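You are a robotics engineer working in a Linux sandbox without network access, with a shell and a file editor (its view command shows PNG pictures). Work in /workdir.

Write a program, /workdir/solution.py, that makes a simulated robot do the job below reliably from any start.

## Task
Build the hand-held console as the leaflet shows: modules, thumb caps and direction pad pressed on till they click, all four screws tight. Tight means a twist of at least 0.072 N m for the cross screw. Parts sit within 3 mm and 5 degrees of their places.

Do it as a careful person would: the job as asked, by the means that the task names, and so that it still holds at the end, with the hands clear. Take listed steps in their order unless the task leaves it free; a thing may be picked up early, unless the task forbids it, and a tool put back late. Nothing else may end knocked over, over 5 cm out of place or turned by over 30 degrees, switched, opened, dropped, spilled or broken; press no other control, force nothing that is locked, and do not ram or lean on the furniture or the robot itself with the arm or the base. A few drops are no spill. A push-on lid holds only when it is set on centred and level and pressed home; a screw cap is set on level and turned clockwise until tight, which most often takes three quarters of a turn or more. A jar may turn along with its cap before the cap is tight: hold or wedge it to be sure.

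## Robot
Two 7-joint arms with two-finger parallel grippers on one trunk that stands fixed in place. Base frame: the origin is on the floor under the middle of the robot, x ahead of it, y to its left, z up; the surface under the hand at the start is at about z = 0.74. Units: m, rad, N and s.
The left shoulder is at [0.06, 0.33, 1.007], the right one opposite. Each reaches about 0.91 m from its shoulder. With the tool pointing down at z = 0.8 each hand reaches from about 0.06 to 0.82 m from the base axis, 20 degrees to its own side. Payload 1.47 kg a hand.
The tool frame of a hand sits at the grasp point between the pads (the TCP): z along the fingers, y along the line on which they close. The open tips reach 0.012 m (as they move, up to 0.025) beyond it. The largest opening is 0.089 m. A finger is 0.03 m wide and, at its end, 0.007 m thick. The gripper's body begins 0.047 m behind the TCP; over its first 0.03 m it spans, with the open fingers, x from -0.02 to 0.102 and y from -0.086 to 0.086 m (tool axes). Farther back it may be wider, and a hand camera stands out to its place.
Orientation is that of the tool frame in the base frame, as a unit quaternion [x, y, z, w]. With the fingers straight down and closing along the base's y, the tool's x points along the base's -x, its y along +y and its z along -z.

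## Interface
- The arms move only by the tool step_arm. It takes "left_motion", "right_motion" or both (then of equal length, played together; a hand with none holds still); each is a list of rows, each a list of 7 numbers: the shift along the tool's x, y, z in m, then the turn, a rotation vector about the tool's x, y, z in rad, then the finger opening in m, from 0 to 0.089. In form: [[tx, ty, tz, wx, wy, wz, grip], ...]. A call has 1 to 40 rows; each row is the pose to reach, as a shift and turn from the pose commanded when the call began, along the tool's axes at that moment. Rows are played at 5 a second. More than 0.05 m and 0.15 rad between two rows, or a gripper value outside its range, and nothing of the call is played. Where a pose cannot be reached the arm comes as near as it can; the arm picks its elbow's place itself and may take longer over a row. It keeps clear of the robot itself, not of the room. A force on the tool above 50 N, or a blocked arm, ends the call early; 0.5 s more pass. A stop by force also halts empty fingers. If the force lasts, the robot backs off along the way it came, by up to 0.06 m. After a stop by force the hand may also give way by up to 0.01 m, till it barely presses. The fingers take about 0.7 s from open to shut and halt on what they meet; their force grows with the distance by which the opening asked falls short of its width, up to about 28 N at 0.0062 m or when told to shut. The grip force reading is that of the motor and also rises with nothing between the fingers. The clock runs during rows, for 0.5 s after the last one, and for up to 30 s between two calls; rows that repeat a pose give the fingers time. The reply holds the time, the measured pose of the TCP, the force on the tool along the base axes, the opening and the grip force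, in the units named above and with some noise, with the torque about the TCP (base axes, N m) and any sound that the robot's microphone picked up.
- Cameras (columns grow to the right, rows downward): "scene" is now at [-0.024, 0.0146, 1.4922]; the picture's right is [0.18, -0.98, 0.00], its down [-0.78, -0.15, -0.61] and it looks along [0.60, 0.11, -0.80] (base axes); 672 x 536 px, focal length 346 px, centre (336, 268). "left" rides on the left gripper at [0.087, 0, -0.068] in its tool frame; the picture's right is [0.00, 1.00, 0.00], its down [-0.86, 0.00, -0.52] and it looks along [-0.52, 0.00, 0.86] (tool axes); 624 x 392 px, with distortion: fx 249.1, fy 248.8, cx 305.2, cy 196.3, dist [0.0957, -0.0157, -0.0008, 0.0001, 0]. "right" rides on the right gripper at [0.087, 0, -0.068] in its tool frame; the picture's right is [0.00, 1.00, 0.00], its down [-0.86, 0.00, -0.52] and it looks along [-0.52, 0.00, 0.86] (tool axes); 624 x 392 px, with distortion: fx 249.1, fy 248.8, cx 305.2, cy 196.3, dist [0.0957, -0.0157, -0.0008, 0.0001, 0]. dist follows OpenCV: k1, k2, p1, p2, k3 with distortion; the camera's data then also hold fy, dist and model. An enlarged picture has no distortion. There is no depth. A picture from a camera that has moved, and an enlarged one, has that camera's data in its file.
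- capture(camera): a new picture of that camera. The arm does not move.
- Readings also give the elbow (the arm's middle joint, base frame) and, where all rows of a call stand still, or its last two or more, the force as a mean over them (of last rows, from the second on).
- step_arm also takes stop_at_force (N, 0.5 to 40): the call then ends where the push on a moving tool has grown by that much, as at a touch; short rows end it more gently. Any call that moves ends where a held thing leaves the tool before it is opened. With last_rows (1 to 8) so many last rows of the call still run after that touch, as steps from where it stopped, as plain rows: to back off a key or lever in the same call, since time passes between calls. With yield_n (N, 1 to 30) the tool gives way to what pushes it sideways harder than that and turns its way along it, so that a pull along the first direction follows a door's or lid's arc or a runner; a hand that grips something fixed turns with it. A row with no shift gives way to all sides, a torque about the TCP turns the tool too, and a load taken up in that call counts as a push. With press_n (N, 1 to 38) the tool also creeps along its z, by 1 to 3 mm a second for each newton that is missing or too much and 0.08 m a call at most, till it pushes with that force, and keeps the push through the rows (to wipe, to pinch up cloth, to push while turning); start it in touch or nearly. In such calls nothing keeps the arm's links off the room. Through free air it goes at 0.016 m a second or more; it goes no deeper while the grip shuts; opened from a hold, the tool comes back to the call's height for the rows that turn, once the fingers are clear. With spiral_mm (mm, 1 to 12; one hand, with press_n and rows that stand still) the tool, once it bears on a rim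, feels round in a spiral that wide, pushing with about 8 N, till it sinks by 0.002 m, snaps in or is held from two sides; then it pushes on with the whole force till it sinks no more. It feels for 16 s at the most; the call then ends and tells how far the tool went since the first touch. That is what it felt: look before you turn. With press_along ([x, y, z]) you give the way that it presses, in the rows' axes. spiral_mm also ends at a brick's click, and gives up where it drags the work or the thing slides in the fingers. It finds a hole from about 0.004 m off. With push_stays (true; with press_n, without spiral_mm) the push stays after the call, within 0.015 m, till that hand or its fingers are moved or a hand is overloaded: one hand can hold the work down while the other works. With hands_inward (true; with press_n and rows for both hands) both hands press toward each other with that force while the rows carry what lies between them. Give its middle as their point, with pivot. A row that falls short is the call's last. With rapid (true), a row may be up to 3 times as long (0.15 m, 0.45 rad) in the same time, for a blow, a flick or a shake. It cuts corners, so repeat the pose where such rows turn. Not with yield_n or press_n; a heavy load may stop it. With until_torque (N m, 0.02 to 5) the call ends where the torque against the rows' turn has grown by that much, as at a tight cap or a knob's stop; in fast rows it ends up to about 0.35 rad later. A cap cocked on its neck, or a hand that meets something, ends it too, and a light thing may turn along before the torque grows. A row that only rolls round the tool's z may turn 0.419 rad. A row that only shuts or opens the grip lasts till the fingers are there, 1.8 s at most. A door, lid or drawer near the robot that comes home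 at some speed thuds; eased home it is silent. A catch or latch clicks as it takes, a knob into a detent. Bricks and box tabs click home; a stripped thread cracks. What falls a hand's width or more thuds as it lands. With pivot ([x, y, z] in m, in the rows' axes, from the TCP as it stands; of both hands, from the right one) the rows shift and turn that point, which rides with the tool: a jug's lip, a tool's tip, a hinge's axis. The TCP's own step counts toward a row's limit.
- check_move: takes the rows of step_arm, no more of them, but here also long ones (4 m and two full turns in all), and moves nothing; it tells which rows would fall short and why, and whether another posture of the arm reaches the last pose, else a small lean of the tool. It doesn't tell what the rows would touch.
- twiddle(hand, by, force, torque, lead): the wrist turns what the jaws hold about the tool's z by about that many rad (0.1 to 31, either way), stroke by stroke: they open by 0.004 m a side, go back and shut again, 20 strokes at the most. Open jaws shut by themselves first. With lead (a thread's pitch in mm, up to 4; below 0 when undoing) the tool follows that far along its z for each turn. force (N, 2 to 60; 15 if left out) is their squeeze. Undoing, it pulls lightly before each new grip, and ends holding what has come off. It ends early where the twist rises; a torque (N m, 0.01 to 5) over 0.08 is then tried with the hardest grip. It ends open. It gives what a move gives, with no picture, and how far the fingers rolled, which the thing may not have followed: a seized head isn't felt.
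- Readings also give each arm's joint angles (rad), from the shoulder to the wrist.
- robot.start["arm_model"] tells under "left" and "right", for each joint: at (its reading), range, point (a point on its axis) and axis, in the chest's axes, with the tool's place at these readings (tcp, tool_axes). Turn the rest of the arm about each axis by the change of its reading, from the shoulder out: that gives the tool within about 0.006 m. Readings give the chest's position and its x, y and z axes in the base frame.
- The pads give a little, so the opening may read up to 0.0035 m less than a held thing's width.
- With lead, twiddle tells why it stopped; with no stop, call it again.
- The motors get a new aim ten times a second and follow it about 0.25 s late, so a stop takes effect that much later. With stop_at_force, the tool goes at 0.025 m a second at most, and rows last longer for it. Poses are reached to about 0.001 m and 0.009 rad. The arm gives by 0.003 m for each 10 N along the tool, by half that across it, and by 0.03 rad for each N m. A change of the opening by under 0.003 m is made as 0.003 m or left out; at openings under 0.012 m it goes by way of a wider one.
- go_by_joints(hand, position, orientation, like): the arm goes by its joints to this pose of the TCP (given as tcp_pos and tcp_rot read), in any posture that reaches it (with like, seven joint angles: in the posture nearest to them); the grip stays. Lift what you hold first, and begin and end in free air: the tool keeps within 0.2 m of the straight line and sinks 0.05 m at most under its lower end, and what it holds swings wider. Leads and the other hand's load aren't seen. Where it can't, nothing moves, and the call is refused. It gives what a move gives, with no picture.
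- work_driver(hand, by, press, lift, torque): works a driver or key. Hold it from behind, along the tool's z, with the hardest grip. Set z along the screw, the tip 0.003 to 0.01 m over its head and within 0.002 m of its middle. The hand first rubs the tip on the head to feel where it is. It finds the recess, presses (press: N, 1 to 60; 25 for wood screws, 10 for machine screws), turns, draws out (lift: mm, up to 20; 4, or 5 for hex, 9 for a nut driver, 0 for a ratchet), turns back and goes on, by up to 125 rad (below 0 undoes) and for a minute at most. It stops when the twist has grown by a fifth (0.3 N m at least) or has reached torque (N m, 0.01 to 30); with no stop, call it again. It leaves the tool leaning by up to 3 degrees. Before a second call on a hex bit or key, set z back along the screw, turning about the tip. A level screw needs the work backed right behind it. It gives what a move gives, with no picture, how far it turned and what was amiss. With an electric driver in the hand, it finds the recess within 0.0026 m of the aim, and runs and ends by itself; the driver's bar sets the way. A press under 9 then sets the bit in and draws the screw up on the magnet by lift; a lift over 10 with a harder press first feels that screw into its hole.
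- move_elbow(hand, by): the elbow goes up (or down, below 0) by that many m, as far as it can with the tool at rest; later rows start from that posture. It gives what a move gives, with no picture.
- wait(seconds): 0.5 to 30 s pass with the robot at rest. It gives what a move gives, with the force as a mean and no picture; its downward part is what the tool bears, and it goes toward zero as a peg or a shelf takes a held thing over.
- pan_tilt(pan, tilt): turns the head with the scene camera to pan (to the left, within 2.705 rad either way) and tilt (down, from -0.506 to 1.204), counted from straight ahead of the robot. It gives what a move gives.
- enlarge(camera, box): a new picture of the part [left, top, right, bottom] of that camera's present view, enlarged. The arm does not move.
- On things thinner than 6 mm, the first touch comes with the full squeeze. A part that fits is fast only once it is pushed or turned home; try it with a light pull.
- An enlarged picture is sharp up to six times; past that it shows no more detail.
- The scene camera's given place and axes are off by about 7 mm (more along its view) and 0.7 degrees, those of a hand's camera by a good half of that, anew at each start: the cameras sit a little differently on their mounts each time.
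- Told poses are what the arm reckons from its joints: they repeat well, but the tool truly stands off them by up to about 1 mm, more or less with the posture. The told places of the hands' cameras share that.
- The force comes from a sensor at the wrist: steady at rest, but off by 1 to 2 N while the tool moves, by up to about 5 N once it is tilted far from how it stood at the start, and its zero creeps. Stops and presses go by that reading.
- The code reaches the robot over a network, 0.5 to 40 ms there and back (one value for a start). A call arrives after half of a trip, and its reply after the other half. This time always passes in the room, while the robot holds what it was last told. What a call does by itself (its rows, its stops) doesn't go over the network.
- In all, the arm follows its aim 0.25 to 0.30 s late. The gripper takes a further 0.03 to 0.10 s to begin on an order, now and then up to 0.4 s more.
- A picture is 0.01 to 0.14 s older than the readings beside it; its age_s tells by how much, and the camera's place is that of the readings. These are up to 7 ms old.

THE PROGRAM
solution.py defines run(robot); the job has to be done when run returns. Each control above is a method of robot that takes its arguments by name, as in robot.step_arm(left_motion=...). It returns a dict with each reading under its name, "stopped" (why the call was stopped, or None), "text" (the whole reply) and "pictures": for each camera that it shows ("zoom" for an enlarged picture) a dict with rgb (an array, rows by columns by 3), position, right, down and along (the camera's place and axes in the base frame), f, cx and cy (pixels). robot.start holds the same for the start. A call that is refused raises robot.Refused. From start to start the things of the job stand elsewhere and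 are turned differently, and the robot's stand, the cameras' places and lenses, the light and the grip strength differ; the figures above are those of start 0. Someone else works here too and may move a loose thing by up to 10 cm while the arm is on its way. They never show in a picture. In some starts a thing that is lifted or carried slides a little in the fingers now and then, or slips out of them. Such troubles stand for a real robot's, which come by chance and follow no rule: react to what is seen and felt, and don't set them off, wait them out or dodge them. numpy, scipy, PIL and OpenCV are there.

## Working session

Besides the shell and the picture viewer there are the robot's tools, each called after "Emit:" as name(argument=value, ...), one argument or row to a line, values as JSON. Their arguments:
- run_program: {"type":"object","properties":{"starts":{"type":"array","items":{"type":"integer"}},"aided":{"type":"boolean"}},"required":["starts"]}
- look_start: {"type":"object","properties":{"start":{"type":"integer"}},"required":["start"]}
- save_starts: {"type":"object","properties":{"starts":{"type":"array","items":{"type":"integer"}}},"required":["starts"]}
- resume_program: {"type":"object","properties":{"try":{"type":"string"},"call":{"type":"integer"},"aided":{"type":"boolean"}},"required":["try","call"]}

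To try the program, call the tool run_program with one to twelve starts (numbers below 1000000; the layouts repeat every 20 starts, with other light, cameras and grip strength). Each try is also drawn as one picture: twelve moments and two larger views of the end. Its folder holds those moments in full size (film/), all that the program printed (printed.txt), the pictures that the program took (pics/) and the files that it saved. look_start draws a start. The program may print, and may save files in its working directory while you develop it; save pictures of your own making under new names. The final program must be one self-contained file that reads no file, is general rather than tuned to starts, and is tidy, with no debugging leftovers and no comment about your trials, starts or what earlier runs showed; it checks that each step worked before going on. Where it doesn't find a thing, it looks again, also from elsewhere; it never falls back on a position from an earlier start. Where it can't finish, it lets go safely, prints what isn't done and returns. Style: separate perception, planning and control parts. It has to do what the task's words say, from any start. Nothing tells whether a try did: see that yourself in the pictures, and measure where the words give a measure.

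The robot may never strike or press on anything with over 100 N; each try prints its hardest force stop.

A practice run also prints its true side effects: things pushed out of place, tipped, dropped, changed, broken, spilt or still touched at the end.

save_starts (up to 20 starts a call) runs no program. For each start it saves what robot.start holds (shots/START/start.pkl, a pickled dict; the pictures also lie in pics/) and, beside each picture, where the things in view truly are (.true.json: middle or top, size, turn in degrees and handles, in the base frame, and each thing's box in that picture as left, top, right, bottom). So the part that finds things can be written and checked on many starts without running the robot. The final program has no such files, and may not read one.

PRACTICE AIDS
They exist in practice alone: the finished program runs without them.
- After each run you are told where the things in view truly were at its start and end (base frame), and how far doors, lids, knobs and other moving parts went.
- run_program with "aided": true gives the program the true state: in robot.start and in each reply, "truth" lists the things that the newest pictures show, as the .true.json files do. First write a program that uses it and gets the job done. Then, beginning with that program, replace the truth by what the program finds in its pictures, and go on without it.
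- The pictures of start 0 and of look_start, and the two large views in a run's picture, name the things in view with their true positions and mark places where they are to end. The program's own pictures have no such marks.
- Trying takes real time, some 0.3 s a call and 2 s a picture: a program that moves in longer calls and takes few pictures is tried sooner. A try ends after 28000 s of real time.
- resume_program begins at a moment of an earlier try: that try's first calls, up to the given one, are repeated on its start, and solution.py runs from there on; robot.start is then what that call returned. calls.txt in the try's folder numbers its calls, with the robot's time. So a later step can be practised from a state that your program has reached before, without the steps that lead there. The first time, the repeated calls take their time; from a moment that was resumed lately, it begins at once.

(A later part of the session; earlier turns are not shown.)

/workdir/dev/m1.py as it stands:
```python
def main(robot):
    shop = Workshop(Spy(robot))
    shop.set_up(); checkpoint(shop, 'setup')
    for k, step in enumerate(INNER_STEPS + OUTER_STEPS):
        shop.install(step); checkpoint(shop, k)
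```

View /workdir/pics/m2.png

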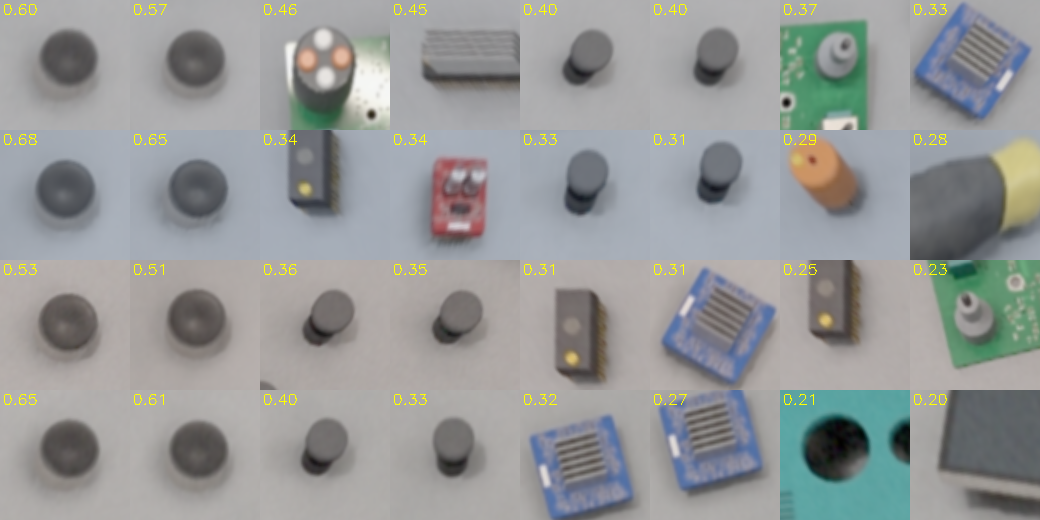

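View /workdir/pics/m.png

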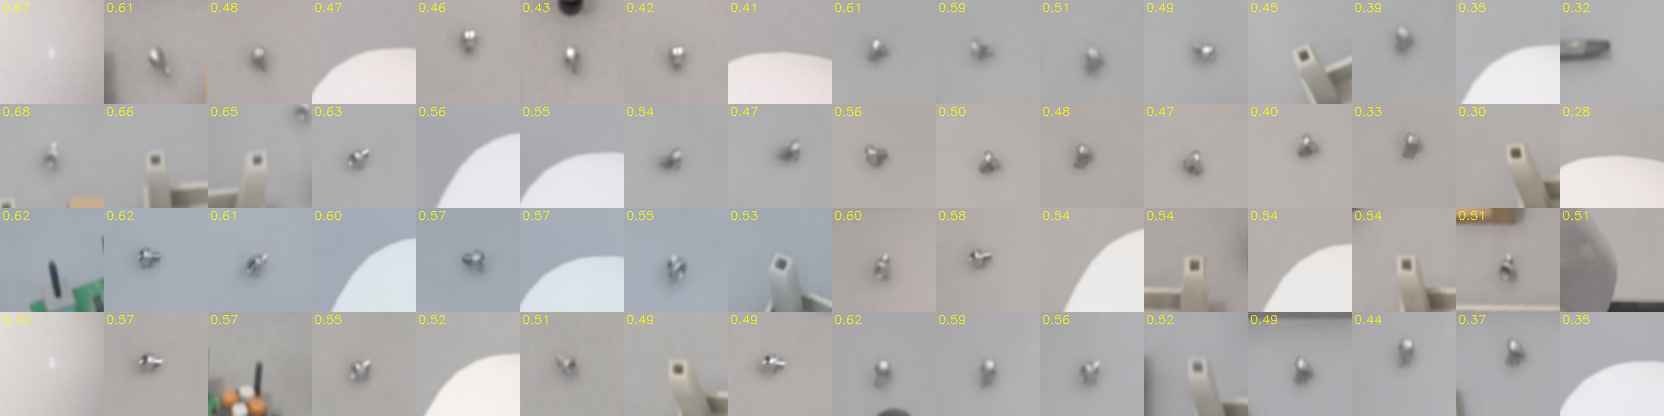

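```bash
cd /workdir && wc -l src/*.py dev/harness.py dev/m1.py && cat mk && cat src/a_geometry.py src/b_models.py
```

```text
   93 src/a_geometry.py
  246 src/b_models.py
  227 src/c_vision.py
  225 src/d_survey.py
  209 src/e_planning.py
  201 src/f_control.py
  371 src/g_job.py
   86 dev/harness.py
    5 dev/m1.py
 1663 total
#!/bin/bash
cd /workdir
if [ -n "$1" ]; then cat src/*.py dev/harness.py dev/$1.py > solution.py; else cat src/*.py > solution.py; fi
python3 -m py_compile solution.py && (python3 -m pyflakes solution.py 2>/dev/null | grep -v redefinition | head)
"""Builds the hand-held console of the leaflet with a two-armed robot.

Parts of this file: geometry, part models, perception, planning, control and the job itself.
Lengths are in metres, except in the part models, which are written in millimetres.
"""
import itertools

import cv2
import numpy as np
from scipy.optimize import least_squares
from scipy.spatial.transform import Rotation

# ======================================================================== geometry

MM = 0.001
UP = np.array([0.0, 0.0, 1.0])


def unit(v):
    v = np.asarray(v, float)
    return v / np.maximum(np.linalg.norm(v, axis=-1, keepdims=True), 1e-12)


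def wrap(angle, period=2 * np.pi):
    return (angle + period / 2) % period - period / 2


def rotation(axis, angle):
    x, y, z = axis
    k = np.array([[0, -z, y], [z, 0, -x], [-y, x, 0]])
    return np.eye(3) + np.sin(angle) * k + (1 - np.cos(angle)) * (k @ k)


def frame(rot=None, pos=(0, 0, 0)):
    t = np.eye(4)
    t[:3, :3] = np.eye(3) if rot is None else rot
    t[:3, 3] = pos
    return t


def shift(x=0.0, y=0.0, z=0.0):
    return frame(None, (x, y, z))


def turn_x(angle):
    return frame(rotation((1, 0, 0), angle))


def turn_y(angle):
    return frame(rotation((0, 1, 0), angle))


def turn_z(angle):
    return frame(rotation((0, 0, 1), angle))


def flat(x, y, z, yaw):
    return shift(x, y, z) @ turn_z(yaw)


def twist(six):
    """The frame given by a shift and a rotation vector."""
    return frame(Rotation.from_rotvec(six[3:]).as_matrix(), six[:3])


def untwist(t):
    return np.r_[t[:3, 3], Rotation.from_matrix(t[:3, :3]).as_rotvec()]


def inverse(t):
    return frame(t[:3, :3].T, -t[:3, :3].T @ t[:3, 3])


def apply(t, points):
    return np.asarray(points, float) @ t[:3, :3].T + t[:3, 3]


def yaw_of(t):
    return float(np.arctan2(t[1, 0], t[0, 0]))


def tilt_of(t):
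    return float(np.arccos(np.clip(t[2, 2], -1, 1)))


def levelled(t):
    return flat(*t[:3, 3], yaw_of(t))


def apart(a, b):
    """Distance between two frames in the plane of the bench."""
    return float(np.linalg.norm(a[:2, 3] - b[:2, 3]))


# ======================================================================== part models
# A part's frame has its origin in the middle of its underside. In the finished console x points to
# the player's right and y away from the player.

ALWAYS, OUTWARD, INWARD = 0, 1, -1


def outline_line(a, b, z, seen=ALWAYS, weight=1.0):
    """Points on a level edge from a to b, whose outside lies to the right."""
    a, b = np.array(a, float), np.array(b, float)
    length = np.linalg.norm(b - a)
    count = int(np.clip(length / 2.0, 2, 26))
    margin = min(0.25, 1.5 / length)
    along = unit(b - a)
    return [(*(a + s * (b - a)), z, along[1], -along[0], seen, weight)
            for s in np.linspace(margin, 1 - margin, count)]


def outline_polygon(corners, z, seen=ALWAYS, weight=1.0):
    return [point for a, b in zip(corners, corners[1:] + corners[:1])
            for point in outline_line(a, b, z, seen, weight)]


def outline_rect(x, y, length, width, z, seen=ALWAYS, weight=1.0):
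    corners = [(x + sx * length / 2, y + sy * width / 2) for sx, sy in ((-1, -1), (1, -1), (1, 1), (-1, 1))]
    return outline_polygon(corners, z, seen, weight)


def outline_circle(x, y, diameter, z, seen=ALWAYS, weight=1.0):
    angles = np.linspace(0, 2 * np.pi, int(np.clip(diameter * 1.6, 10, 40)), endpoint=False)
    return [(x + diameter / 2 * np.cos(a), y + diameter / 2 * np.sin(a), z, np.cos(a), np.sin(a), seen, weight)
            for a in angles]


def box(x, y, length, width, bottom, top):
    return x, y, length / 2, width / 2, bottom, top, 0


def cylinder(x, y, diameter, bottom, top):
    return x, y, diameter / 2, diameter / 2, bottom, top, 1


def both_sides(make, places):
    return [item for x, y in places for side in (-1, 1) for item in make(side * x, y)]


class Shape:
    """The visible edges and the solid blocks of a part, with what helps to recognise it."""

    def __init__(self, name, size, edges, solids, period=2 * np.pi, tint=None, rests=(0,)):
        edges = np.array(edges, float)
        self.name = name
        self.size = np.array(size) * MM
        self.radius = float(np.hypot(*self.size[:2]) / 2)
        self.points = edges[:, :3] * MM
        self.normals = np.c_[edges[:, 3:5], np.zeros(len(edges))]
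        self.tangents = np.cross(UP, self.normals)
        self.seen = edges[:, 5]
        self.weights = edges[:, 6]
        self.solids = np.array(solids, float) * ([MM] * 6 + [1])
        self.period = period
        self.tint = tint
        self.rests = np.array(rests) * MM

    def edges(self, pose, eye):
        """Edge points and their directions in the base frame, and which of them face the eye."""
        points = apply(pose, self.points)
        facing = np.sum(unit(eye - points) * (self.normals @ pose[:3, :3].T), axis=1)
        return points, self.tangents @ pose[:3, :3].T, (self.seen == ALWAYS) | (facing * self.seen > 0.2)


SCREW_HOLES = [(sx * 110.65, sy * 45.65) for sx, sy in ((-1, -1), (1, 1), (1, -1), (-1, 1))]
CORNERS = [(110.65, -45.65), (110.65, 45.65)]
STUDS = [(94, -22), (94, 30), (20, -22), (20, 33)]

BACK = Shape(
    "back shell", (240, 110, 40),
    outline_rect(0, 0, 240, 110, 15) + outline_rect(0, 0, 234, 104, 15)
    + both_sides(lambda x, y: outline_rect(x, y, 5, 5, 40, weight=2), CORNERS)
    + both_sides(lambda x, y: outline_circle(x, y, 6.9, 14), STUDS)
    + both_sides(lambda x, y: outline_circle(x, y, 32.6, 7, weight=0.5), [(57.5, -31)])
    + outline_rect(0, 7, 64.6, 40.6, 7, weight=0.5),
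    [box(0, 0, 240, 110, 0, 3), box(0, -53.5, 240, 3, 0, 15), box(0, 53.5, 240, 3, 0, 15),
     box(-118.5, 0, 3, 110, 0, 15), box(118.5, 0, 3, 110, 0, 15)]
    + both_sides(lambda x, y: [box(x, y, 12, 12, 0, 40)], CORNERS)
    + both_sides(lambda x, y: [cylinder(x, y, 7, 0, 14)], STUDS + [(64, 4)]),
    tint="pale")

BOARD = Shape(
    "main board", (204, 64, 33),
    outline_rect(0, 0, 204, 64, 2)
    + both_sides(lambda x, y: outline_circle(x, y, 4.7, 2, weight=2), [(64, 0)])
    + outline_rect(-23.75, 17, 37.1, 4.6, 9) + outline_rect(-23.75, -17, 37.1, 4.6, 9)
    + outline_rect(33.25, 14, 21.9, 4.6, 9) + outline_rect(33.25, -14, 21.9, 4.6, 9)
    + outline_rect(7.9, 0, 13.8, 25.9, 11.2)
    + both_sides(lambda x, y: outline_rect(x, y, 16, 15.8, 13.5), [(86, 19)])
    + outline_circle(-86, -16, 18, 10.4) + outline_circle(-86, -16, 10, 22.4)
    + outline_circle(86, -16, 28.7, 26.4)
    + [point for x, y in ((86, -8.4), (86, -23.6), (78.4, -16), (93.6, -16))
       for point in outline_circle(x, y, 8.5, 32.3)],
    [box(0, 0, 204, 64, 0, 2), box(7.9, 0, 14, 26, 2, 11.2), cylinder(86, -16, 28.7, 2, 26.4),
     cylinder(-86, -16, 18, 2, 10.4), cylinder(-86, -16, 10, 2, 22.4)]
    + [box(x, side * y, length, 4.6, 2, 9) for x, y, length in ((-23.75, 17, 37.1), (33.25, 14, 21.9))
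       for side in (-1, 1)]
    + [cylinder(x, y, 8.5, 26, 32.3) for x, y in ((86, -8.4), (86, -23.6), (78.4, -16), (93.6, -16))]
    + both_sides(lambda x, y: [box(x, y, 16, 16, 2, 13.5), cylinder(x, y, 4, 13, 31.5)], [(86, 19)])
    + both_sides(lambda x, y: [box(x, y, 9, 9, 2, 25)], [(47.5, 26.5), (47.5, -26.5)]),
    tint="green", rests=(14, 0))

FRONT = Shape(
    "front shell", (240, 110, 29),
    outline_rect(0, 0, 240, 110, 29) + outline_rect(0, 4, 94.2, 54.2, 29)
    + both_sides(lambda x, y: outline_circle(x, y, 31, 29), [(86, -12)])
    + both_sides(lambda x, y: outline_circle(x, y, 21.6, 29), [(86, 23)])
    + both_sides(lambda x, y: outline_circle(x, y, 5.5, 29, weight=2), CORNERS),
    [box(0, -39, 240, 32, 0, 29), box(0, 43, 240, 24, 0, 29), box(-83.5, 0, 73, 110, 0, 29),
     box(83.5, 0, 73, 110, 0, 29)],
    tint="teal")

SCREEN = Shape(
    "screen", (100, 58, 6),
    outline_rect(0, 0, 99.3, 57.5, 6) + outline_rect(0, 0, 100, 58, 0.2, OUTWARD, 0.5),
    [box(0, 0, 100, 58, 0, 6)], period=np.pi, tint="dark", rests=(14, 0))

BATTERY = Shape(
    "battery", (60, 36, 9),
    outline_rect(0, 0, 59.4, 35.6, 9) + outline_rect(0, 0, 60, 36, 0.5, OUTWARD, 0.5)
    + outline_line((-22, -17), (-22, 17), 9),
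    [box(0, 0, 60, 36, 0, 9)], tint="taped")

SPEAKER = Shape(
    "speaker", (28, 28, 9),
    outline_circle(0, 0, 28, 9) + outline_circle(0, 0, 25, 9, weight=0.5),
    [cylinder(0, 0, 28, 0, 9)], period=0, tint="dark")

PROCESSOR = Shape(
    "processor module", (40, 40, 15),
    outline_rect(0, 0, 40, 40, 7.6) + outline_rect(0, -17.65, 10.1, 3.15, 7.6, weight=2)
    + [point for x in (-10, 10) for point in outline_line((x, -10), (x, 10), 14.6)],
    [box(0, 0, 40, 40, 6, 7.6), box(0, 0, 20, 20, 7.6, 14.6)], tint="blue")

AMPLIFIER = Shape(
    "amplifier module", (24, 34, 15),
    outline_rect(0, 0, 24, 34, 7.6) + outline_rect(0, -14.65, 10.1, 3.15, 7.6, weight=2)
    + both_sides(lambda x, y: outline_circle(x, y, 6.5, 14.7), [(4.4, 3)]),
    [box(0, 0, 24, 34, 6, 7.6)] + both_sides(lambda x, y: [cylinder(x, y, 6.8, 7.6, 14.7)], [(4.4, 3)]),
    tint="red")

CAP = Shape(
    "thumb cap", (19, 19, 16),
    outline_circle(0, 0, 19, 15) + outline_circle(0, 0, 14.8, 0, OUTWARD, 0.5),
    [cylinder(0, 0, 19, 12.5, 15), cylinder(0, 0, 14.8, 0, 13)], period=0, tint="dark")

PAD = Shape(
    "direction pad", (27, 27, 14),
    outline_polygon([(13.5, -4.4), (13.5, 4.4), (4.4, 4.4), (4.4, 13.5), (-4.4, 13.5), (-4.4, 4.4), (-13.5, 4.4),
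                     (-13.5, -4.4), (-4.4, -4.4), (-4.4, -13.5), (4.4, -13.5), (4.4, -4.4)], 13.6),
    [box(0, 0, 27, 8.8, 6, 13.6), box(0, 0, 8.8, 27, 6, 13.6), cylinder(0, 0, 16.5, 0, 6)],
    period=np.pi / 2, tint="orange")

LEAFLET_LEAN = np.radians(28)
LEAFLET = Shape(
    "leaflet", (60, 420, 260),
    [point for y in (-210, -105, 0, 105) for point in outline_line((0, y), (0, y + 105), 0)]
    + [(z * np.tan(LEAFLET_LEAN), side * 210, z, 0, side, ALWAYS, 4) for z in (6, 12, 18, 24) for side in (-1, 1)],
    [box(75, 0, 150, 430, 0, 300)])


class Screw(Shape):
    """The screw about its own axis: the origin is in the middle of the head's side, z points to its top."""

    TIP, UNDERSIDE, TOP = -9.5 * MM, -1.5 * MM, 2.5 * MM
    LYING = shift(z=4.74 * MM) @ turn_y(np.radians(71.3))
    SIDES = [(4.45, z) for z in (-1, -0.3, 0.3, 1)] + [(2.3, z) for z in np.arange(-8, -2.5, 0.8)]

    def __init__(self):
        rims = (outline_circle(0, 0, 8.9, -1.5, OUTWARD) + outline_circle(0, 0, 8.9, 1.5, OUTWARD)
                + outline_circle(0, 0, 6.6, 2.5, weight=0.5) + outline_circle(0, 0, 3.2, -9.5, OUTWARD, 0.7))
        super().__init__("screw", (9, 9, 12), rims, [cylinder(0, 0, 8.6, -1.5, 2.2)], period=0)
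        self.weights = np.r_[self.weights, np.ones(2 * len(self.SIDES))]

    def edges(self, pose, eye):
        points, tangents, visible = super().edges(pose, eye)
        sideways = unit(np.cross(pose[:3, 2], eye - pose[:3, 3]))
        sides = [pose[:3, 3] + (z * pose[:3, 2] + side * radius * sideways) * MM
                 for radius, z in self.SIDES for side in (-1, 1)]
        return (np.r_[points, sides], np.r_[tangents, np.tile(pose[:3, 2], (len(sides), 1))],
                np.r_[visible, np.ones(len(sides), bool)])

    def from_above(self):
        """The lying screw's outline and thread as a level shape whose x runs from the tip to the head."""
        points, tangents, visible = self.edges(self.LYING, UP)
        visible &= ~hidden(points, UP, self.solids, self.LYING)
        thread = apply(self.LYING, [(-1.9 * MM, y * MM, z * MM) for y in (-1, 1) for z in np.arange(-8, -3, 0.7)])
        points = np.r_[points[visible], thread]
        normals = np.r_[unit(np.cross(tangents[visible], UP)), np.tile((1, 0, 0), (len(thread), 1))]
        rows = np.c_[points / MM, normals[:, :2], np.zeros(len(points)), np.ones(len(points))]
        return Shape("screw", (20, 9, 9), rows, [box(-3.5, 0, 13, 9, 0, 9)], tint="metal")


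def finger_reach(width):
    """How far the finger tips stand beyond the TCP at this opening."""
    return float(np.sqrt(0.055 ** 2 - (width / 2 - 0.009) ** 2) - 0.030)


def gripper_solids(width):
    """The fingers and their links in the tool frame."""
    half, tip = width / 2 / MM, finger_reach(width) / MM
    solids = [solid for side in (-1, 1) for solid in (
        box(0, side * (half + 3.5), 31, 8, tip - 38, tip + 0.5),
        box(0, side * (half + 10.5), 19, 8, tip - 48, tip - 8.5),
        box(0, side * (half / 2 + 28), 30, half + 50, -50, tip - 42))]
    return np.array(solids, float) * ([MM] * 6 + [1])


def hidden(points, eye, solids, pose, inset=0.4 * MM):
    """Which points lie behind one of the solids, seen from the eye."""
    local = inverse(pose)
    start = apply(local, points)[:, None]
    ray = apply(local, eye) - start
    ray = np.where(np.abs(ray) < 1e-9, 1e-9, ray)
    centre = np.c_[solids[:, :2], solids[:, 4:6].mean(axis=1)]
    half = np.c_[solids[:, 2:4], (solids[:, 5] - solids[:, 4]) / 2] - inset
    ends = np.sort([(centre - half - start) / ray, (centre + half - start) / ray], axis=0)
    enter, leave = np.maximum(ends[0].max(axis=2), 0), np.minimum(ends[1].min(axis=2), 1)
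    offset, level = (start - centre)[..., :2], ray[..., :2]
    nearest = np.clip(-(offset * level).sum(axis=2) / (level ** 2).sum(axis=2), enter, leave)
    through_round = np.linalg.norm(offset + nearest[..., None] * level, axis=2) < half[:, 0]
    return ((enter < leave) & ((solids[:, 6] == 0) | through_round)).any(axis=1)


def clearance(points, solids, pose):
    """The least distance from the points to the solids; below zero inside."""
    local = apply(inverse(pose), points)[:, None]
    side = np.abs(local[..., :2] - solids[:, :2])
    gap_box = side - solids[:, 2:4]
    gap_box = np.linalg.norm(np.maximum(gap_box, 0), axis=2) + np.minimum(gap_box.max(axis=2), 0)
    gap = np.where(solids[:, 6] > 0, np.linalg.norm(side, axis=2) - solids[:, 2], gap_box)
    rise = np.maximum(local[..., 2] - solids[:, 5], solids[:, 4] - local[..., 2])
    return float((np.hypot(np.maximum(gap, 0), np.maximum(rise, 0)) + np.minimum(np.maximum(gap, rise), 0)).min())


SCREW = Screw()
LYING_SCREW = SCREW.from_above()
```

```bash
cd /workdir && cat src/c_vision.py src/d_survey.py
```

```text
# ======================================================================== perception: pictures and edges

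class View:
    """One picture without distortion, with the place of its camera."""

    def __init__(self, picture, mount=None, covers=()):
        axes = Rotation.from_matrix(np.c_[picture["right"], picture["down"], picture["along"]]).as_matrix()
        self.told = frame(axes, picture["position"])
        self.mount = np.eye(4) if mount is None else mount
        self.focal = float(picture["f"])
        self.centre = np.array([picture["cx"], picture["cy"]]) - 0.5
        self.rgb = np.asarray(picture["rgb"])
        gain = 120.0 / np.clip(np.percentile(self.rgb, 70), 60, 200)
        self.image = cv2.GaussianBlur(np.sqrt(self.rgb.astype(np.float32) * np.float32(255 * gain)), (0, 0), 0.9)
        self.covers = list(covers)
        change = np.linalg.norm(self.image[:, 2:] - self.image[:, :-2], axis=2) / 2
        self.grain = float(np.percentile(change, 30))

    @property
    def camera(self):
        return self.told @ self.mount

    @property
    def eye(self):
        return self.camera[:3, 3]

    def project(self, points):
        local = apply(inverse(self.camera), points)
        depth = np.maximum(local[..., 2], 1e-3)
        return local[..., :2] / depth[..., None] * self.focal + self.centre, depth

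    def on_plane(self, pixels, height):
        pixels = np.asarray(pixels, float)
        rays = np.concatenate([(pixels - self.centre) / self.focal, np.ones_like(pixels[..., :1])], axis=-1)
        rays = rays @ self.camera[:3, :3].T
        return self.eye + rays * ((height - self.eye[2]) / rays[..., 2:])

    def inside(self, pixels, margin=4):
        rows, columns = self.image.shape[:2]
        return np.all((pixels >= margin) & (pixels <= [columns - 1 - margin, rows - 1 - margin]), axis=-1)

    def sample(self, pixels, image=None):
        pixels = np.asarray(pixels, np.float32)
        grid = pixels.reshape(pixels.shape[0], -1, 2)
        values = cv2.remap(self.image if image is None else image, grid, None, cv2.INTER_LINEAR,
                           borderMode=cv2.BORDER_REPLICATE)
        return values.reshape(pixels.shape[:-1] + (-1,))

    def masked(self, pixels):
        """Which pixels show the robot's own fingers."""
        if not self.covers:
            return np.zeros(pixels.shape[:-1], bool)
        mask = np.zeros(self.image.shape[:2], np.uint8)
        signs = np.array(list(itertools.product((-1, 1), (-1, 1), (0, 1))))
        for solids, pose in self.covers:
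            for x, y, hx, hy, bottom, top, _ in solids:
                corners = [x, y, bottom] + signs * [hx, hy, top - bottom]
                outline = np.clip(self.project(apply(pose, corners))[0], -2e4, 2e4).astype(np.int32)
                cv2.fillConvexPoly(mask, cv2.convexHull(outline), 255)
        return self.sample(pixels, cv2.dilate(mask, np.ones((9, 9), np.uint8)))[..., 0] > 0


class Plan:
    """The pictures redrawn from above on a level plane: rows run along y, columns along x."""

    def __init__(self, views, low, high, height, step):
        self.low, self.step, self.height = np.array(low, float), step, height
        xs, ys = (np.arange(a, b + step / 2, step) for a, b in zip(low, high))
        self.points = np.stack([*np.meshgrid(xs, ys), np.full((len(ys), len(xs)), height)], axis=-1)
        total = np.zeros(self.points.shape, np.float32)
        weight = np.zeros(self.points.shape[:2], np.float32)
        for view in views:
            pixels, depth = view.project(self.points)
            rows, columns = view.image.shape[:2]
            inward = np.minimum(pixels, [columns - 1, rows - 1] - pixels).min(axis=-1)
            share = np.clip(inward, 0, 40).astype(np.float32)
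            if not share.any():
                continue
            spread = 0.45 * step * view.focal / np.median(depth)
            image = cv2.GaussianBlur(view.image, (0, 0), spread) if spread > 0.8 else view.image
            share *= ~view.masked(pixels)
            total += view.sample(pixels, image) * share[..., None]
            weight += share
        self.valid = cv2.erode((weight > 0).astype(np.uint8), np.ones((3, 3), np.uint8)) > 0
        self.image = total / np.maximum(weight, 1e-6)[..., None]

    def cells(self, points):
        cells = np.round((np.asarray(points)[..., :2] - self.low) / self.step).astype(int)
        return np.clip(cells[..., 1], 0, self.valid.shape[0] - 1), np.clip(cells[..., 0], 0, self.valid.shape[1] - 1)

    def tensor(self):
        gx, gy = (cv2.Sobel(self.image, cv2.CV_32F, *order, scale=0.125) * self.valid[..., None]
                  for order in ((1, 0), (0, 1)))
        return (gx * gx).sum(axis=2), (gy * gy).sum(axis=2), (gx * gy).sum(axis=2)

    def directions(self):
        """Edge directions as doubled angles, of length 1 at a clear edge and 0 on a plain surface."""
        xx, yy, xy = self.tensor()
        floor = max(2.5, 4 * np.sqrt(np.percentile((xx + yy)[self.valid], 30))) if self.valid.any() else 1.0
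        thin = cv2.GaussianBlur(xx + yy, (0, 0), 1.0) * 0.5
        field = np.dstack([xx - yy, 2 * xy]) / (0.5 * (xx + yy) + thin + floor ** 2)[..., None]
        return field[..., 0] + 1j * field[..., 1]


def search(shape, views, low, high, base, step, yaws, count=3):
    """The level poses between two corners at which the shape's edges agree best with the pictures."""
    top = shape.seen == ALWAYS
    levels = np.round(shape.points[:, 2] / (1.5 * step)).astype(int)
    margin = int(shape.radius / step) + 3
    low, high = np.array(low, float), np.array(high, float)
    fields = {level: Plan(views, low - margin * step, high + margin * step,
                          base + shape.points[top & (levels == level), 2].mean(), step).directions()
              for level in set(levels[top])}
    rows, columns = np.array(next(iter(fields.values())).shape) - 2 * margin
    fields = {level: np.ascontiguousarray(field.astype(np.complex64)) for level, field in fields.items()}
    weights = shape.weights[top] / shape.weights[top].sum()
    angles = np.arctan2(shape.normals[top, 1], shape.normals[top, 0])
    scores = np.empty((len(yaws), rows, columns), np.float32)
    for score, yaw in zip(scores, yaws):
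        cells = np.round(apply(turn_z(yaw), shape.points[top])[:, :2] / step).astype(int) + margin
        total = np.zeros((rows, columns), np.complex64)
        for (i, j), level, factor in zip(cells, levels[top], weights * np.exp(-2j * (angles + yaw))):
            total += np.complex64(factor) * fields[level][j:j + rows, i:i + columns]
        score[:] = total.real
    found = []
    near = max(2, int(0.25 * shape.size[:2].min() / step))
    for _ in range(count):
        k, j, i = np.unravel_index(np.argmax(scores), scores.shape)
        if scores[k, j, i] <= 0:
            break
        found.append((float(scores[k, j, i]), flat(*(low + step * np.array([i, j])), base, yaws[k])))
        alike = np.abs(wrap(np.array(yaws) - yaws[k], shape.period or 1e-6)) < 0.6
        scores[alike, max(0, j - near):j + near + 1, max(0, i - near):i + near + 1] = -1
    return found


def edge_matches(shape, pose, view, reach, blockers=()):
    """Looks across each visible edge point for the edge in the picture.

    Returns the points, the direction in which a point's shift changes its miss, the misses, the weights
    (zero where no edge shows) and the weight of all points that ought to show.
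    """
    points, tangents, visible = shape.edges(pose, view.eye)
    pixels, depth = view.project(points)
    visible = visible & view.inside(pixels)
    for solids, place in [(shape.solids, pose), *view.covers, *blockers]:
        if visible.any() and len(solids):
            visible[visible] = ~hidden(points[visible], view.eye, solids, place)
    if not visible.any():
        return np.zeros((0, 3)), np.zeros((0, 3)), np.zeros(0), np.zeros(0), 0.0
    points, pixels, depth = points[visible], pixels[visible], depth[visible]
    along = unit(view.project(points + 1e-4 * tangents[visible])[0] - pixels)
    across = np.c_[-along[:, 1], along[:, 0]]
    span = max(2, int(np.ceil(reach * view.focal / np.median(depth))))
    steps = np.arange(-span - 1, span + 2)
    grid = (pixels[:, None, None] + steps[:, None, None] * across[:, None, None]
            + np.array([-2.0, 0.0, 2.0])[:, None] * along[:, None, None])
    strip = view.sample(grid)
    profile = strip.mean(axis=2)
    lengthwise = np.linalg.norm(strip[:, 2:-2, 2] - strip[:, 2:-2, 0], axis=2) / 4
    change = np.linalg.norm(profile[:, 2:] - profile[:, :-2], axis=2) / 2
    before, peak, after = change[:, :-2], change[:, 1:-1], change[:, 2:]
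    floor = max(1.2, 1.8 * view.grain)
    crest = (peak >= before) & (peak >= after) & (lengthwise < 0.45 * peak)
    merit = np.sqrt(peak) * np.exp(-0.8 * (steps[2:-2] / span) ** 2) * crest
    best = np.arange(len(points)), np.argmax(merit, axis=1)
    bend = np.minimum(before[best] - 2 * peak[best] + after[best], -1e-6)
    offset = steps[2:-2][best[1]] + np.clip(0.5 * (before[best] - after[best]) / bend, -0.5, 0.5)
    clear = (merit[best] > 0) * np.clip(peak[best] / floor - 1, 0, 1)
    slope = np.c_[across, -np.sum(across * (pixels - view.centre), axis=1) / view.focal]
    weights = shape.weights[visible]
    return points, slope @ view.camera[:3, :3].T, offset * depth / view.focal, weights * clear, float(weights.sum())


class Fit:
    """A fitted pose, the share and the amount of the expected edges that agree with it, and its covariance."""

    def __init__(self, pose, quality, support, covariance):
        self.pose, self.quality, self.support, self.covariance = pose, quality, support, covariance


def fit(shape, pose, views, spread, reaches, blockers=()):
    """Moves the shape onto its edges. `spread` is the doubt about the pose, along and about its own axes."""
    start, stiffness = pose, 1 / np.array(spread, float) ** 2
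    pixel = min(np.linalg.norm(view.eye - pose[:3, 3]) / view.focal for view in views)
    for reach in reaches:
        found = [edge_matches(shape, pose, view, reach, blockers) for view in views]
        points, slopes, misses, weights = (np.concatenate([f[k] for f in found]) for k in range(4))
        slopes, arms = slopes @ pose[:3, :3], apply(inverse(pose), points)
        jacobian = np.c_[slopes, np.cross(arms, slopes)]
        scale = max(reach / 3, 0.6 * pixel)
        gone, change = untwist(inverse(start) @ pose), np.zeros(6)
        for _ in range(6):
            robust = weights / (1 + ((misses - jacobian @ change) / scale) ** 2) / (2 * scale) ** 2
            normal = (jacobian.T * robust) @ jacobian + np.diag(stiffness)
            change = np.linalg.solve(normal, (jacobian.T * robust) @ misses - stiffness * gone)
        pose = pose @ twist(change)
    tolerance = max(0.3 * MM, 1.0 * pixel)
    found = [edge_matches(shape, pose, view, 1.5 * tolerance, blockers) for view in views]
    agree = sum(float(np.sum(f[3] * (np.abs(f[2]) < tolerance))) for f in found)
    return Fit(pose, agree / max(sum(f[4] for f in found), 1e-6), agree, np.linalg.inv(normal))


def camera_mount(sightings):
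    """How a hand's camera truly sits against its told place, from fits of one still part seen from many sides.

    A sighting is the told camera frame, the mount assumed so far and the fit. Returns the mount, the part's
    pose and how far each sighting is left from it.
    """
    told = [sighting[0] for sighting in sightings]
    seen = [inverse(camera @ mount) @ result.pose for camera, mount, result in sightings]
    posture = np.diag([0.15 * MM] * 3 + [0.001] * 3) ** 2
    weights = [np.linalg.cholesky(np.linalg.inv(result.covariance + posture)).T for _, _, result in sightings]
    start = sightings[0][2].pose

    def gaps(unknown):
        part = start @ twist(unknown[6:])
        return [untwist(inverse(camera @ twist(unknown[:6]) @ local) @ part) for camera, local in zip(told, seen)]

    def misses(unknown):
        scaled = [weight @ gap for weight, gap in zip(weights, gaps(unknown))]
        return np.concatenate([*scaled, unknown[:6] / ([0.005] * 3 + [0.008] * 3)])

    unknown = least_squares(misses, np.zeros(12), x_scale=0.001, loss="soft_l1").x
    return twist(unknown[:6]), start @ twist(unknown[6:]), [np.linalg.norm(gap[:3]) for gap in gaps(unknown)]


# ======================================================================== perception: finding things

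BENCH_LOW, BENCH_HIGH = (0.18, -0.56), (0.98, 0.74)


def disc(diameter):
    size = max(1, int(diameter)) | 1
    return cv2.getStructuringElement(cv2.MORPH_ELLIPSE, (size, size))


def tinted(colours, tint):
    """Which colours, given as shares of the bench's colour, go with a part's tint."""
    red, green, blue = np.moveaxis(colours, -1, 0)
    brightest, dimmest = colours.max(axis=-1), colours.min(axis=-1)
    grey = brightest < 1.22 * dimmest
    return {
        "pale": grey & (blue < 0.985 * green) & (green > 0.8),
        "green": (green > 1.18 * red) & (green > 1.08 * blue),
        "teal": (green > 1.18 * red) & (blue > 1.18 * red) & (green > 0.9 * blue),
        "blue": (blue > 1.2 * red) & (blue > 1.12 * green),
        "red": (red > 1.3 * green) & (green < 1.16 * blue),
        "orange": (red > 1.2 * green) & (green > 1.08 * blue),
        "taped": (red > 1.25 * blue) & (green > 1.2 * blue) & (red < 1.25 * green),
        "dark": (brightest < 1.3 * dimmest) & (green < 0.86),
        "metal": grey,
    }[tint]


def tint_share(shape, pose, views, bench_colours):
    """The share of the part's top, or of the battery's tape, that shows the colour expected of it."""
    steps = np.linspace(-0.42, 0.42, 9)
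    spots = np.array([(x, y, 0) for x in steps for y in steps]) * shape.size
    if shape.tint == "taped":
        spots[:, 0] = -0.026 + spots[:, 0] / 12
    x, y, hx, hy, _, top, is_round = shape.solids.T
    away = np.abs(spots[:, None, :2] - np.c_[x, y])
    over = np.where(is_round > 0, np.linalg.norm(away, axis=2) < 0.9 * hx, (away < np.c_[hx, hy]).all(axis=2))
    spots[:, 2] = (over * top).max(axis=1)
    shares = []
    for view, bench in zip(views, bench_colours):
        pixels = view.project(apply(pose, spots[over.any(axis=1)]))[0]
        pixels = pixels[view.inside(pixels) & ~view.masked(pixels)]
        if len(pixels):
            shares.append(tinted(view.sample(pixels[:, None])[:, 0] / bench, shape.tint))
    return float(np.concatenate(shares).mean()) if shares else 0.0


def bench_colour(view):
    """The commonest colour among the plain, nearly grey parts of a picture."""
    pixels = view.image[::6, ::6].reshape(-1, 3)
    grey = pixels[(pixels.max(axis=1) < 1.25 * pixels.min(axis=1)) & (pixels[:, 1] > 0.75 * np.median(pixels[:, 1]))]
    return np.median(grey if len(grey) else pixels, axis=0)


def rate(shape, result, views):
    """How much a fit looks like the part, from 0 to 1."""
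    colour = tint_share(shape, result.pose, views, [bench_colour(view) for view in views])
    return result.quality * float(np.clip(0.3 + colour / 0.5, 0, 1))


def yaws_for(shape, step):
    if shape.period == 0:
        return np.zeros(1)
    return np.linspace(0, shape.period, int(np.ceil(shape.period * shape.radius / (1.5 * step))), endpoint=False)


def recognise(shape, views, low, high, bases, step, blockers=(), count=3):
    """Fits of the part with its middle between two corners, each with its rating, the best first."""
    rated = []
    leaning = 0.25 if shape is BOARD else 0.01
    for base in bases:
        for _, pose in search(shape, views, low, high, base, step, yaws_for(shape, step), count):
            starts = [pose]
            if shape is BOARD:
                starts += [pose @ shift(z=-0.004) @ turn_x(side * 0.28) for side in (-1, 1)]
            for start in starts:
                result = settle_fit(shape, start, views, 2 * step, leaning, blockers)
                rated.append((rate(shape, result, views), result))
    return sorted(rated, key=lambda entry: -entry[0])


def settle_fit(shape, pose, views, doubt, leaning=0.01, blockers=(), rise=None):
    """Fits a part that lies about `doubt` from the given pose."""
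    rise = rise or (0.006 if leaning > 0.05 else 0.0012)
    swing = 1e-4 if shape.period == 0 else 2 * doubt / shape.radius
    spread = [2 * doubt, 2 * doubt, rise, leaning, leaning, swing]
    pixel = min(np.linalg.norm(view.eye - pose[:3, 3]) / view.focal for view in views)
    last = max(0.4 * MM, 1.5 * pixel)
    reaches = np.geomspace(max(doubt, last) * (2 if leaning > 0.05 else 1), last, 6 if leaning > 0.05 else 4)
    if shape is not LYING_SCREW:
        return fit(shape, pose, views, spread, reaches, blockers)
    result = fit(SCREW, pose @ Screw.LYING, views, [rise, 2 * doubt, 2 * doubt, 0.2, 0.01, 1e-4], reaches, blockers)
    head, axis = result.pose[:3, 3], result.pose[:3, 2]
    result.pose = flat(head[0], head[1], head[2] - Screw.LYING[2, 3], np.arctan2(axis[1], axis[0]))
    return result


def track(shape, pose, views, doubt, blockers=(), rises=(0.0,)):
    """Fits a level part whose place is known to within `doubt` and whose turn is about known."""
    step = max(0.4 * MM, doubt / 12)
    swing = 0 if shape.period == 0 else min(0.3, doubt / shape.radius)
    yaws = yaw_of(pose) + np.linspace(-swing, swing, 2 * int(swing * shape.radius / (2 * step)) + 1)
    found = [entry for rise in rises
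             for entry in search(shape, views, pose[:2, 3] - doubt, pose[:2, 3] + doubt, pose[2, 3] + rise, step, yaws, 2)]
    starts = [pose] + [start for _, start in sorted(found, key=lambda entry: -entry[0])[:3]]
    fits = [settle_fit(shape, start, views, 2 * step, blockers=blockers) for start in starts]
    return max(fits, key=lambda result: result.quality)


def best_turn(shape, pose, views, doubt, leaning, blockers=()):
    """The best fit among the turns at which the part looks nearly the same, with its rating."""
    count = 1 if shape.period < 6 else 4 if shape is PROCESSOR else 2
    fits = [settle_fit(shape, pose @ turn_z(2 * np.pi * k / count), views, doubt, leaning, blockers)
            for k in range(count)]
    return max(((rate(shape, result, views), result) for result in fits), key=lambda entry: entry[0])


def bounds(shape, pose, margin):
    """The corners of a box round the part."""
    signs = np.array(list(itertools.product((-0.5, 0.5), (-0.5, 0.5), (0, 1))))
    return apply(pose, signs * (shape.size + [2 * margin, 2 * margin, 0]))


class Survey:
    """The bench from above: where it is bare, where the leaflet stands and where parts may lie."""

    def __init__(self, views, height, low=BENCH_LOW, high=BENCH_HIGH, step=1.2 * MM):
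        self.views, self.height = views, height
        self.plan = plan = Plan(views, low, high, height + 0.004, step)
        xx, yy, _ = plan.tensor()
        self.edge = np.sqrt(xx + yy)
        colours = plan.image / np.median([bench_colour(view) for view in views], axis=0)
        odd = (colours.max(axis=2) > 1.2 * colours.min(axis=2)) | (colours[..., 1] < 0.66)
        busy = (self.edge > max(3.2, 5 * np.median(self.edge[plan.valid]))) | odd | ~plan.valid
        busy = cv2.morphologyEx(busy.astype(np.uint8), cv2.MORPH_CLOSE, disc(0.009 / step))
        _, labels, stats, _ = cv2.connectedComponentsWithStats(1 - busy, connectivity=4)
        self.bare = labels == 1 + np.argmax(stats[1:, cv2.CC_STAT_AREA]) if len(stats) > 1 else labels < 0
        self.colours, self.busy = colours, busy > 0

    def leaflet(self):
        found = search(LEAFLET, self.views, (0.68, -0.25), (0.96, 0.4), self.height, 2 * MM,
                       np.radians(np.arange(-4, 4.1, 0.5)), 1)
        return found[0][1] if found and found[0][0] > 0.25 else None

    def front_edge(self):
        middle = np.abs(self.plan.points[:, 0, 1]) < 0.2
        return float(self.plan.points[0, np.argmax(self.bare[middle].mean(axis=0) > 0.5), 0])

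    def covered_by(self, shape, pose, margin):
        """The cells that a part hides from the camera."""
        mask = np.zeros(self.bare.shape, np.uint8)
        eye = self.views[0].eye
        signs = np.array(list(itertools.product((-1, 1), (-1, 1), (0, 1))))
        for x, y, hx, hy, _, top, _ in shape.solids:
            corners = apply(pose, [x, y, 0] + signs * [hx, hy, top])
            corners = eye + (corners - eye) * ((self.plan.height - eye[2]) / (corners[:, 2:] - eye[2]))
            cells = np.round((corners[:, :2] - self.plan.low) / self.plan.step).astype(np.int32)
            cv2.fillConvexPoly(mask, cv2.convexHull(cells), 1)
        return cv2.dilate(mask, disc(2 * margin / self.plan.step)) > 0

    def crowding(self, shape, pose):
        """For each cell whether something other than the part lies there."""
        return self.busy & self.plan.valid & ~self.covered_by(shape, pose, 2 * MM)

    def apartness(self, shape, pose):
        """The share of bare bench in a band round the part."""
        band = self.covered_by(shape, pose, 11 * MM) & ~self.covered_by(shape, pose, 6 * MM)
        return float(self.bare[band].mean()) if band.any() else 0.0

    def room(self, without=(), with_parts=(), margin=6 * MM):
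        """For each cell the distance to the nearest thing, leaving some parts out and adding others."""
        bare = self.bare.copy()
        for shape, pose in without:
            bare |= self.covered_by(shape, pose, margin)
        for shape, pose in with_parts:
            bare &= ~self.covered_by(shape, pose, 0)
        return cv2.distanceTransform(bare.astype(np.uint8), cv2.DIST_L2, 5) * self.plan.step

    def windows(self, shape, allowed):
        """Boxes in which the part's middle may lie."""
        step = self.plan.step
        narrow = shape.size[:2].min()
        filled = cv2.erode((~self.bare & self.plan.valid).astype(np.uint8), disc(0.55 * narrow / step)) > 0
        tint = (tinted(self.colours, shape.tint) & ~self.bare).astype(np.float32)
        around = int(2 * shape.radius * (1 if shape.tint == "taped" else 0.5) / step) | 1
        share = cv2.blur(tint, (around, around))
        likely = filled & allowed & (share > (0.02 if shape.tint == "taped" else 0.12))
        _, _, stats, _ = cv2.connectedComponentsWithStats(likely.astype(np.uint8))
        boxes = [(self.plan.low + step * (s[:2] - 5), self.plan.low + step * (s[:2] + s[2:4] + 5)) for s in stats[1:]]
        return [b for b in boxes if np.prod(b[1] - b[0]) < max(0.012, 12 * shape.size[0] * shape.size[1])]

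    def specks(self, allowed):
        """Small grey spots full of edges, as a screw is, the likeliest first."""
        step = self.plan.step
        edge = np.minimum(self.edge, 12)
        mark = cv2.GaussianBlur(edge, (0, 0), 0.003 / step) - 1.5 * cv2.GaussianBlur(edge, (0, 0), 0.008 / step)
        coloured = (self.colours.max(axis=2) > 1.25 * self.colours.min(axis=2)) & self.plan.valid
        dark = cv2.blur(self.colours[..., 1], (7, 7)) < 0.74
        mark[cv2.dilate((coloured | dark).astype(np.uint8), disc(0.009 / step)) > 0] = 0
        near_bare = cv2.blur(self.bare.astype(np.float32), (int(0.034 / step),) * 2)
        mark *= np.clip(near_bare / 0.7, 0, 1) * allowed
        peaks = (mark == cv2.dilate(mark, disc(0.016 / step))) & (mark > 0.6)
        order = np.argsort(-mark[peaks])[:12]
        return [(min(1.0, float(m) / 4), flat(*p[:2], self.height, 0))
                for m, p in zip(mark[peaks][order], self.plan.points[peaks][order])]

    def candidates(self, shape, allowed):
        """Poses at which the part seems to lie, each with its rating, the best first."""
        if shape is LYING_SCREW:
            return self.specks(allowed)
        step = float(np.clip(shape.radius / 45, 0.8 * MM, 2.5 * MM))
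        rated = []
        for low, high in self.windows(shape, allowed):
            views = [view for view in self.views if view.inside(view.project(
                np.array([(x, y, self.height) for x in np.linspace(low[0], high[0], 3) + [-shape.radius, 0, shape.radius]
                          for y in np.linspace(low[1], high[1], 3) + [-shape.radius, 0, shape.radius]]))[0]).any()]
            if views:
                rated += recognise(shape, views, low, high, self.height + shape.rests, step)
        kept = []
        for rating, result in sorted(rated, key=lambda entry: -entry[0]):
            if rating > 0.25 and all(apart(result.pose, pose) > 0.4 * shape.size[:2].min() for _, pose in kept):
                kept.append((rating * min(1.0, 0.55 + 0.6 * self.apartness(shape, result.pose)), result.pose))
        return sorted(kept, key=lambda entry: -entry[0])
```

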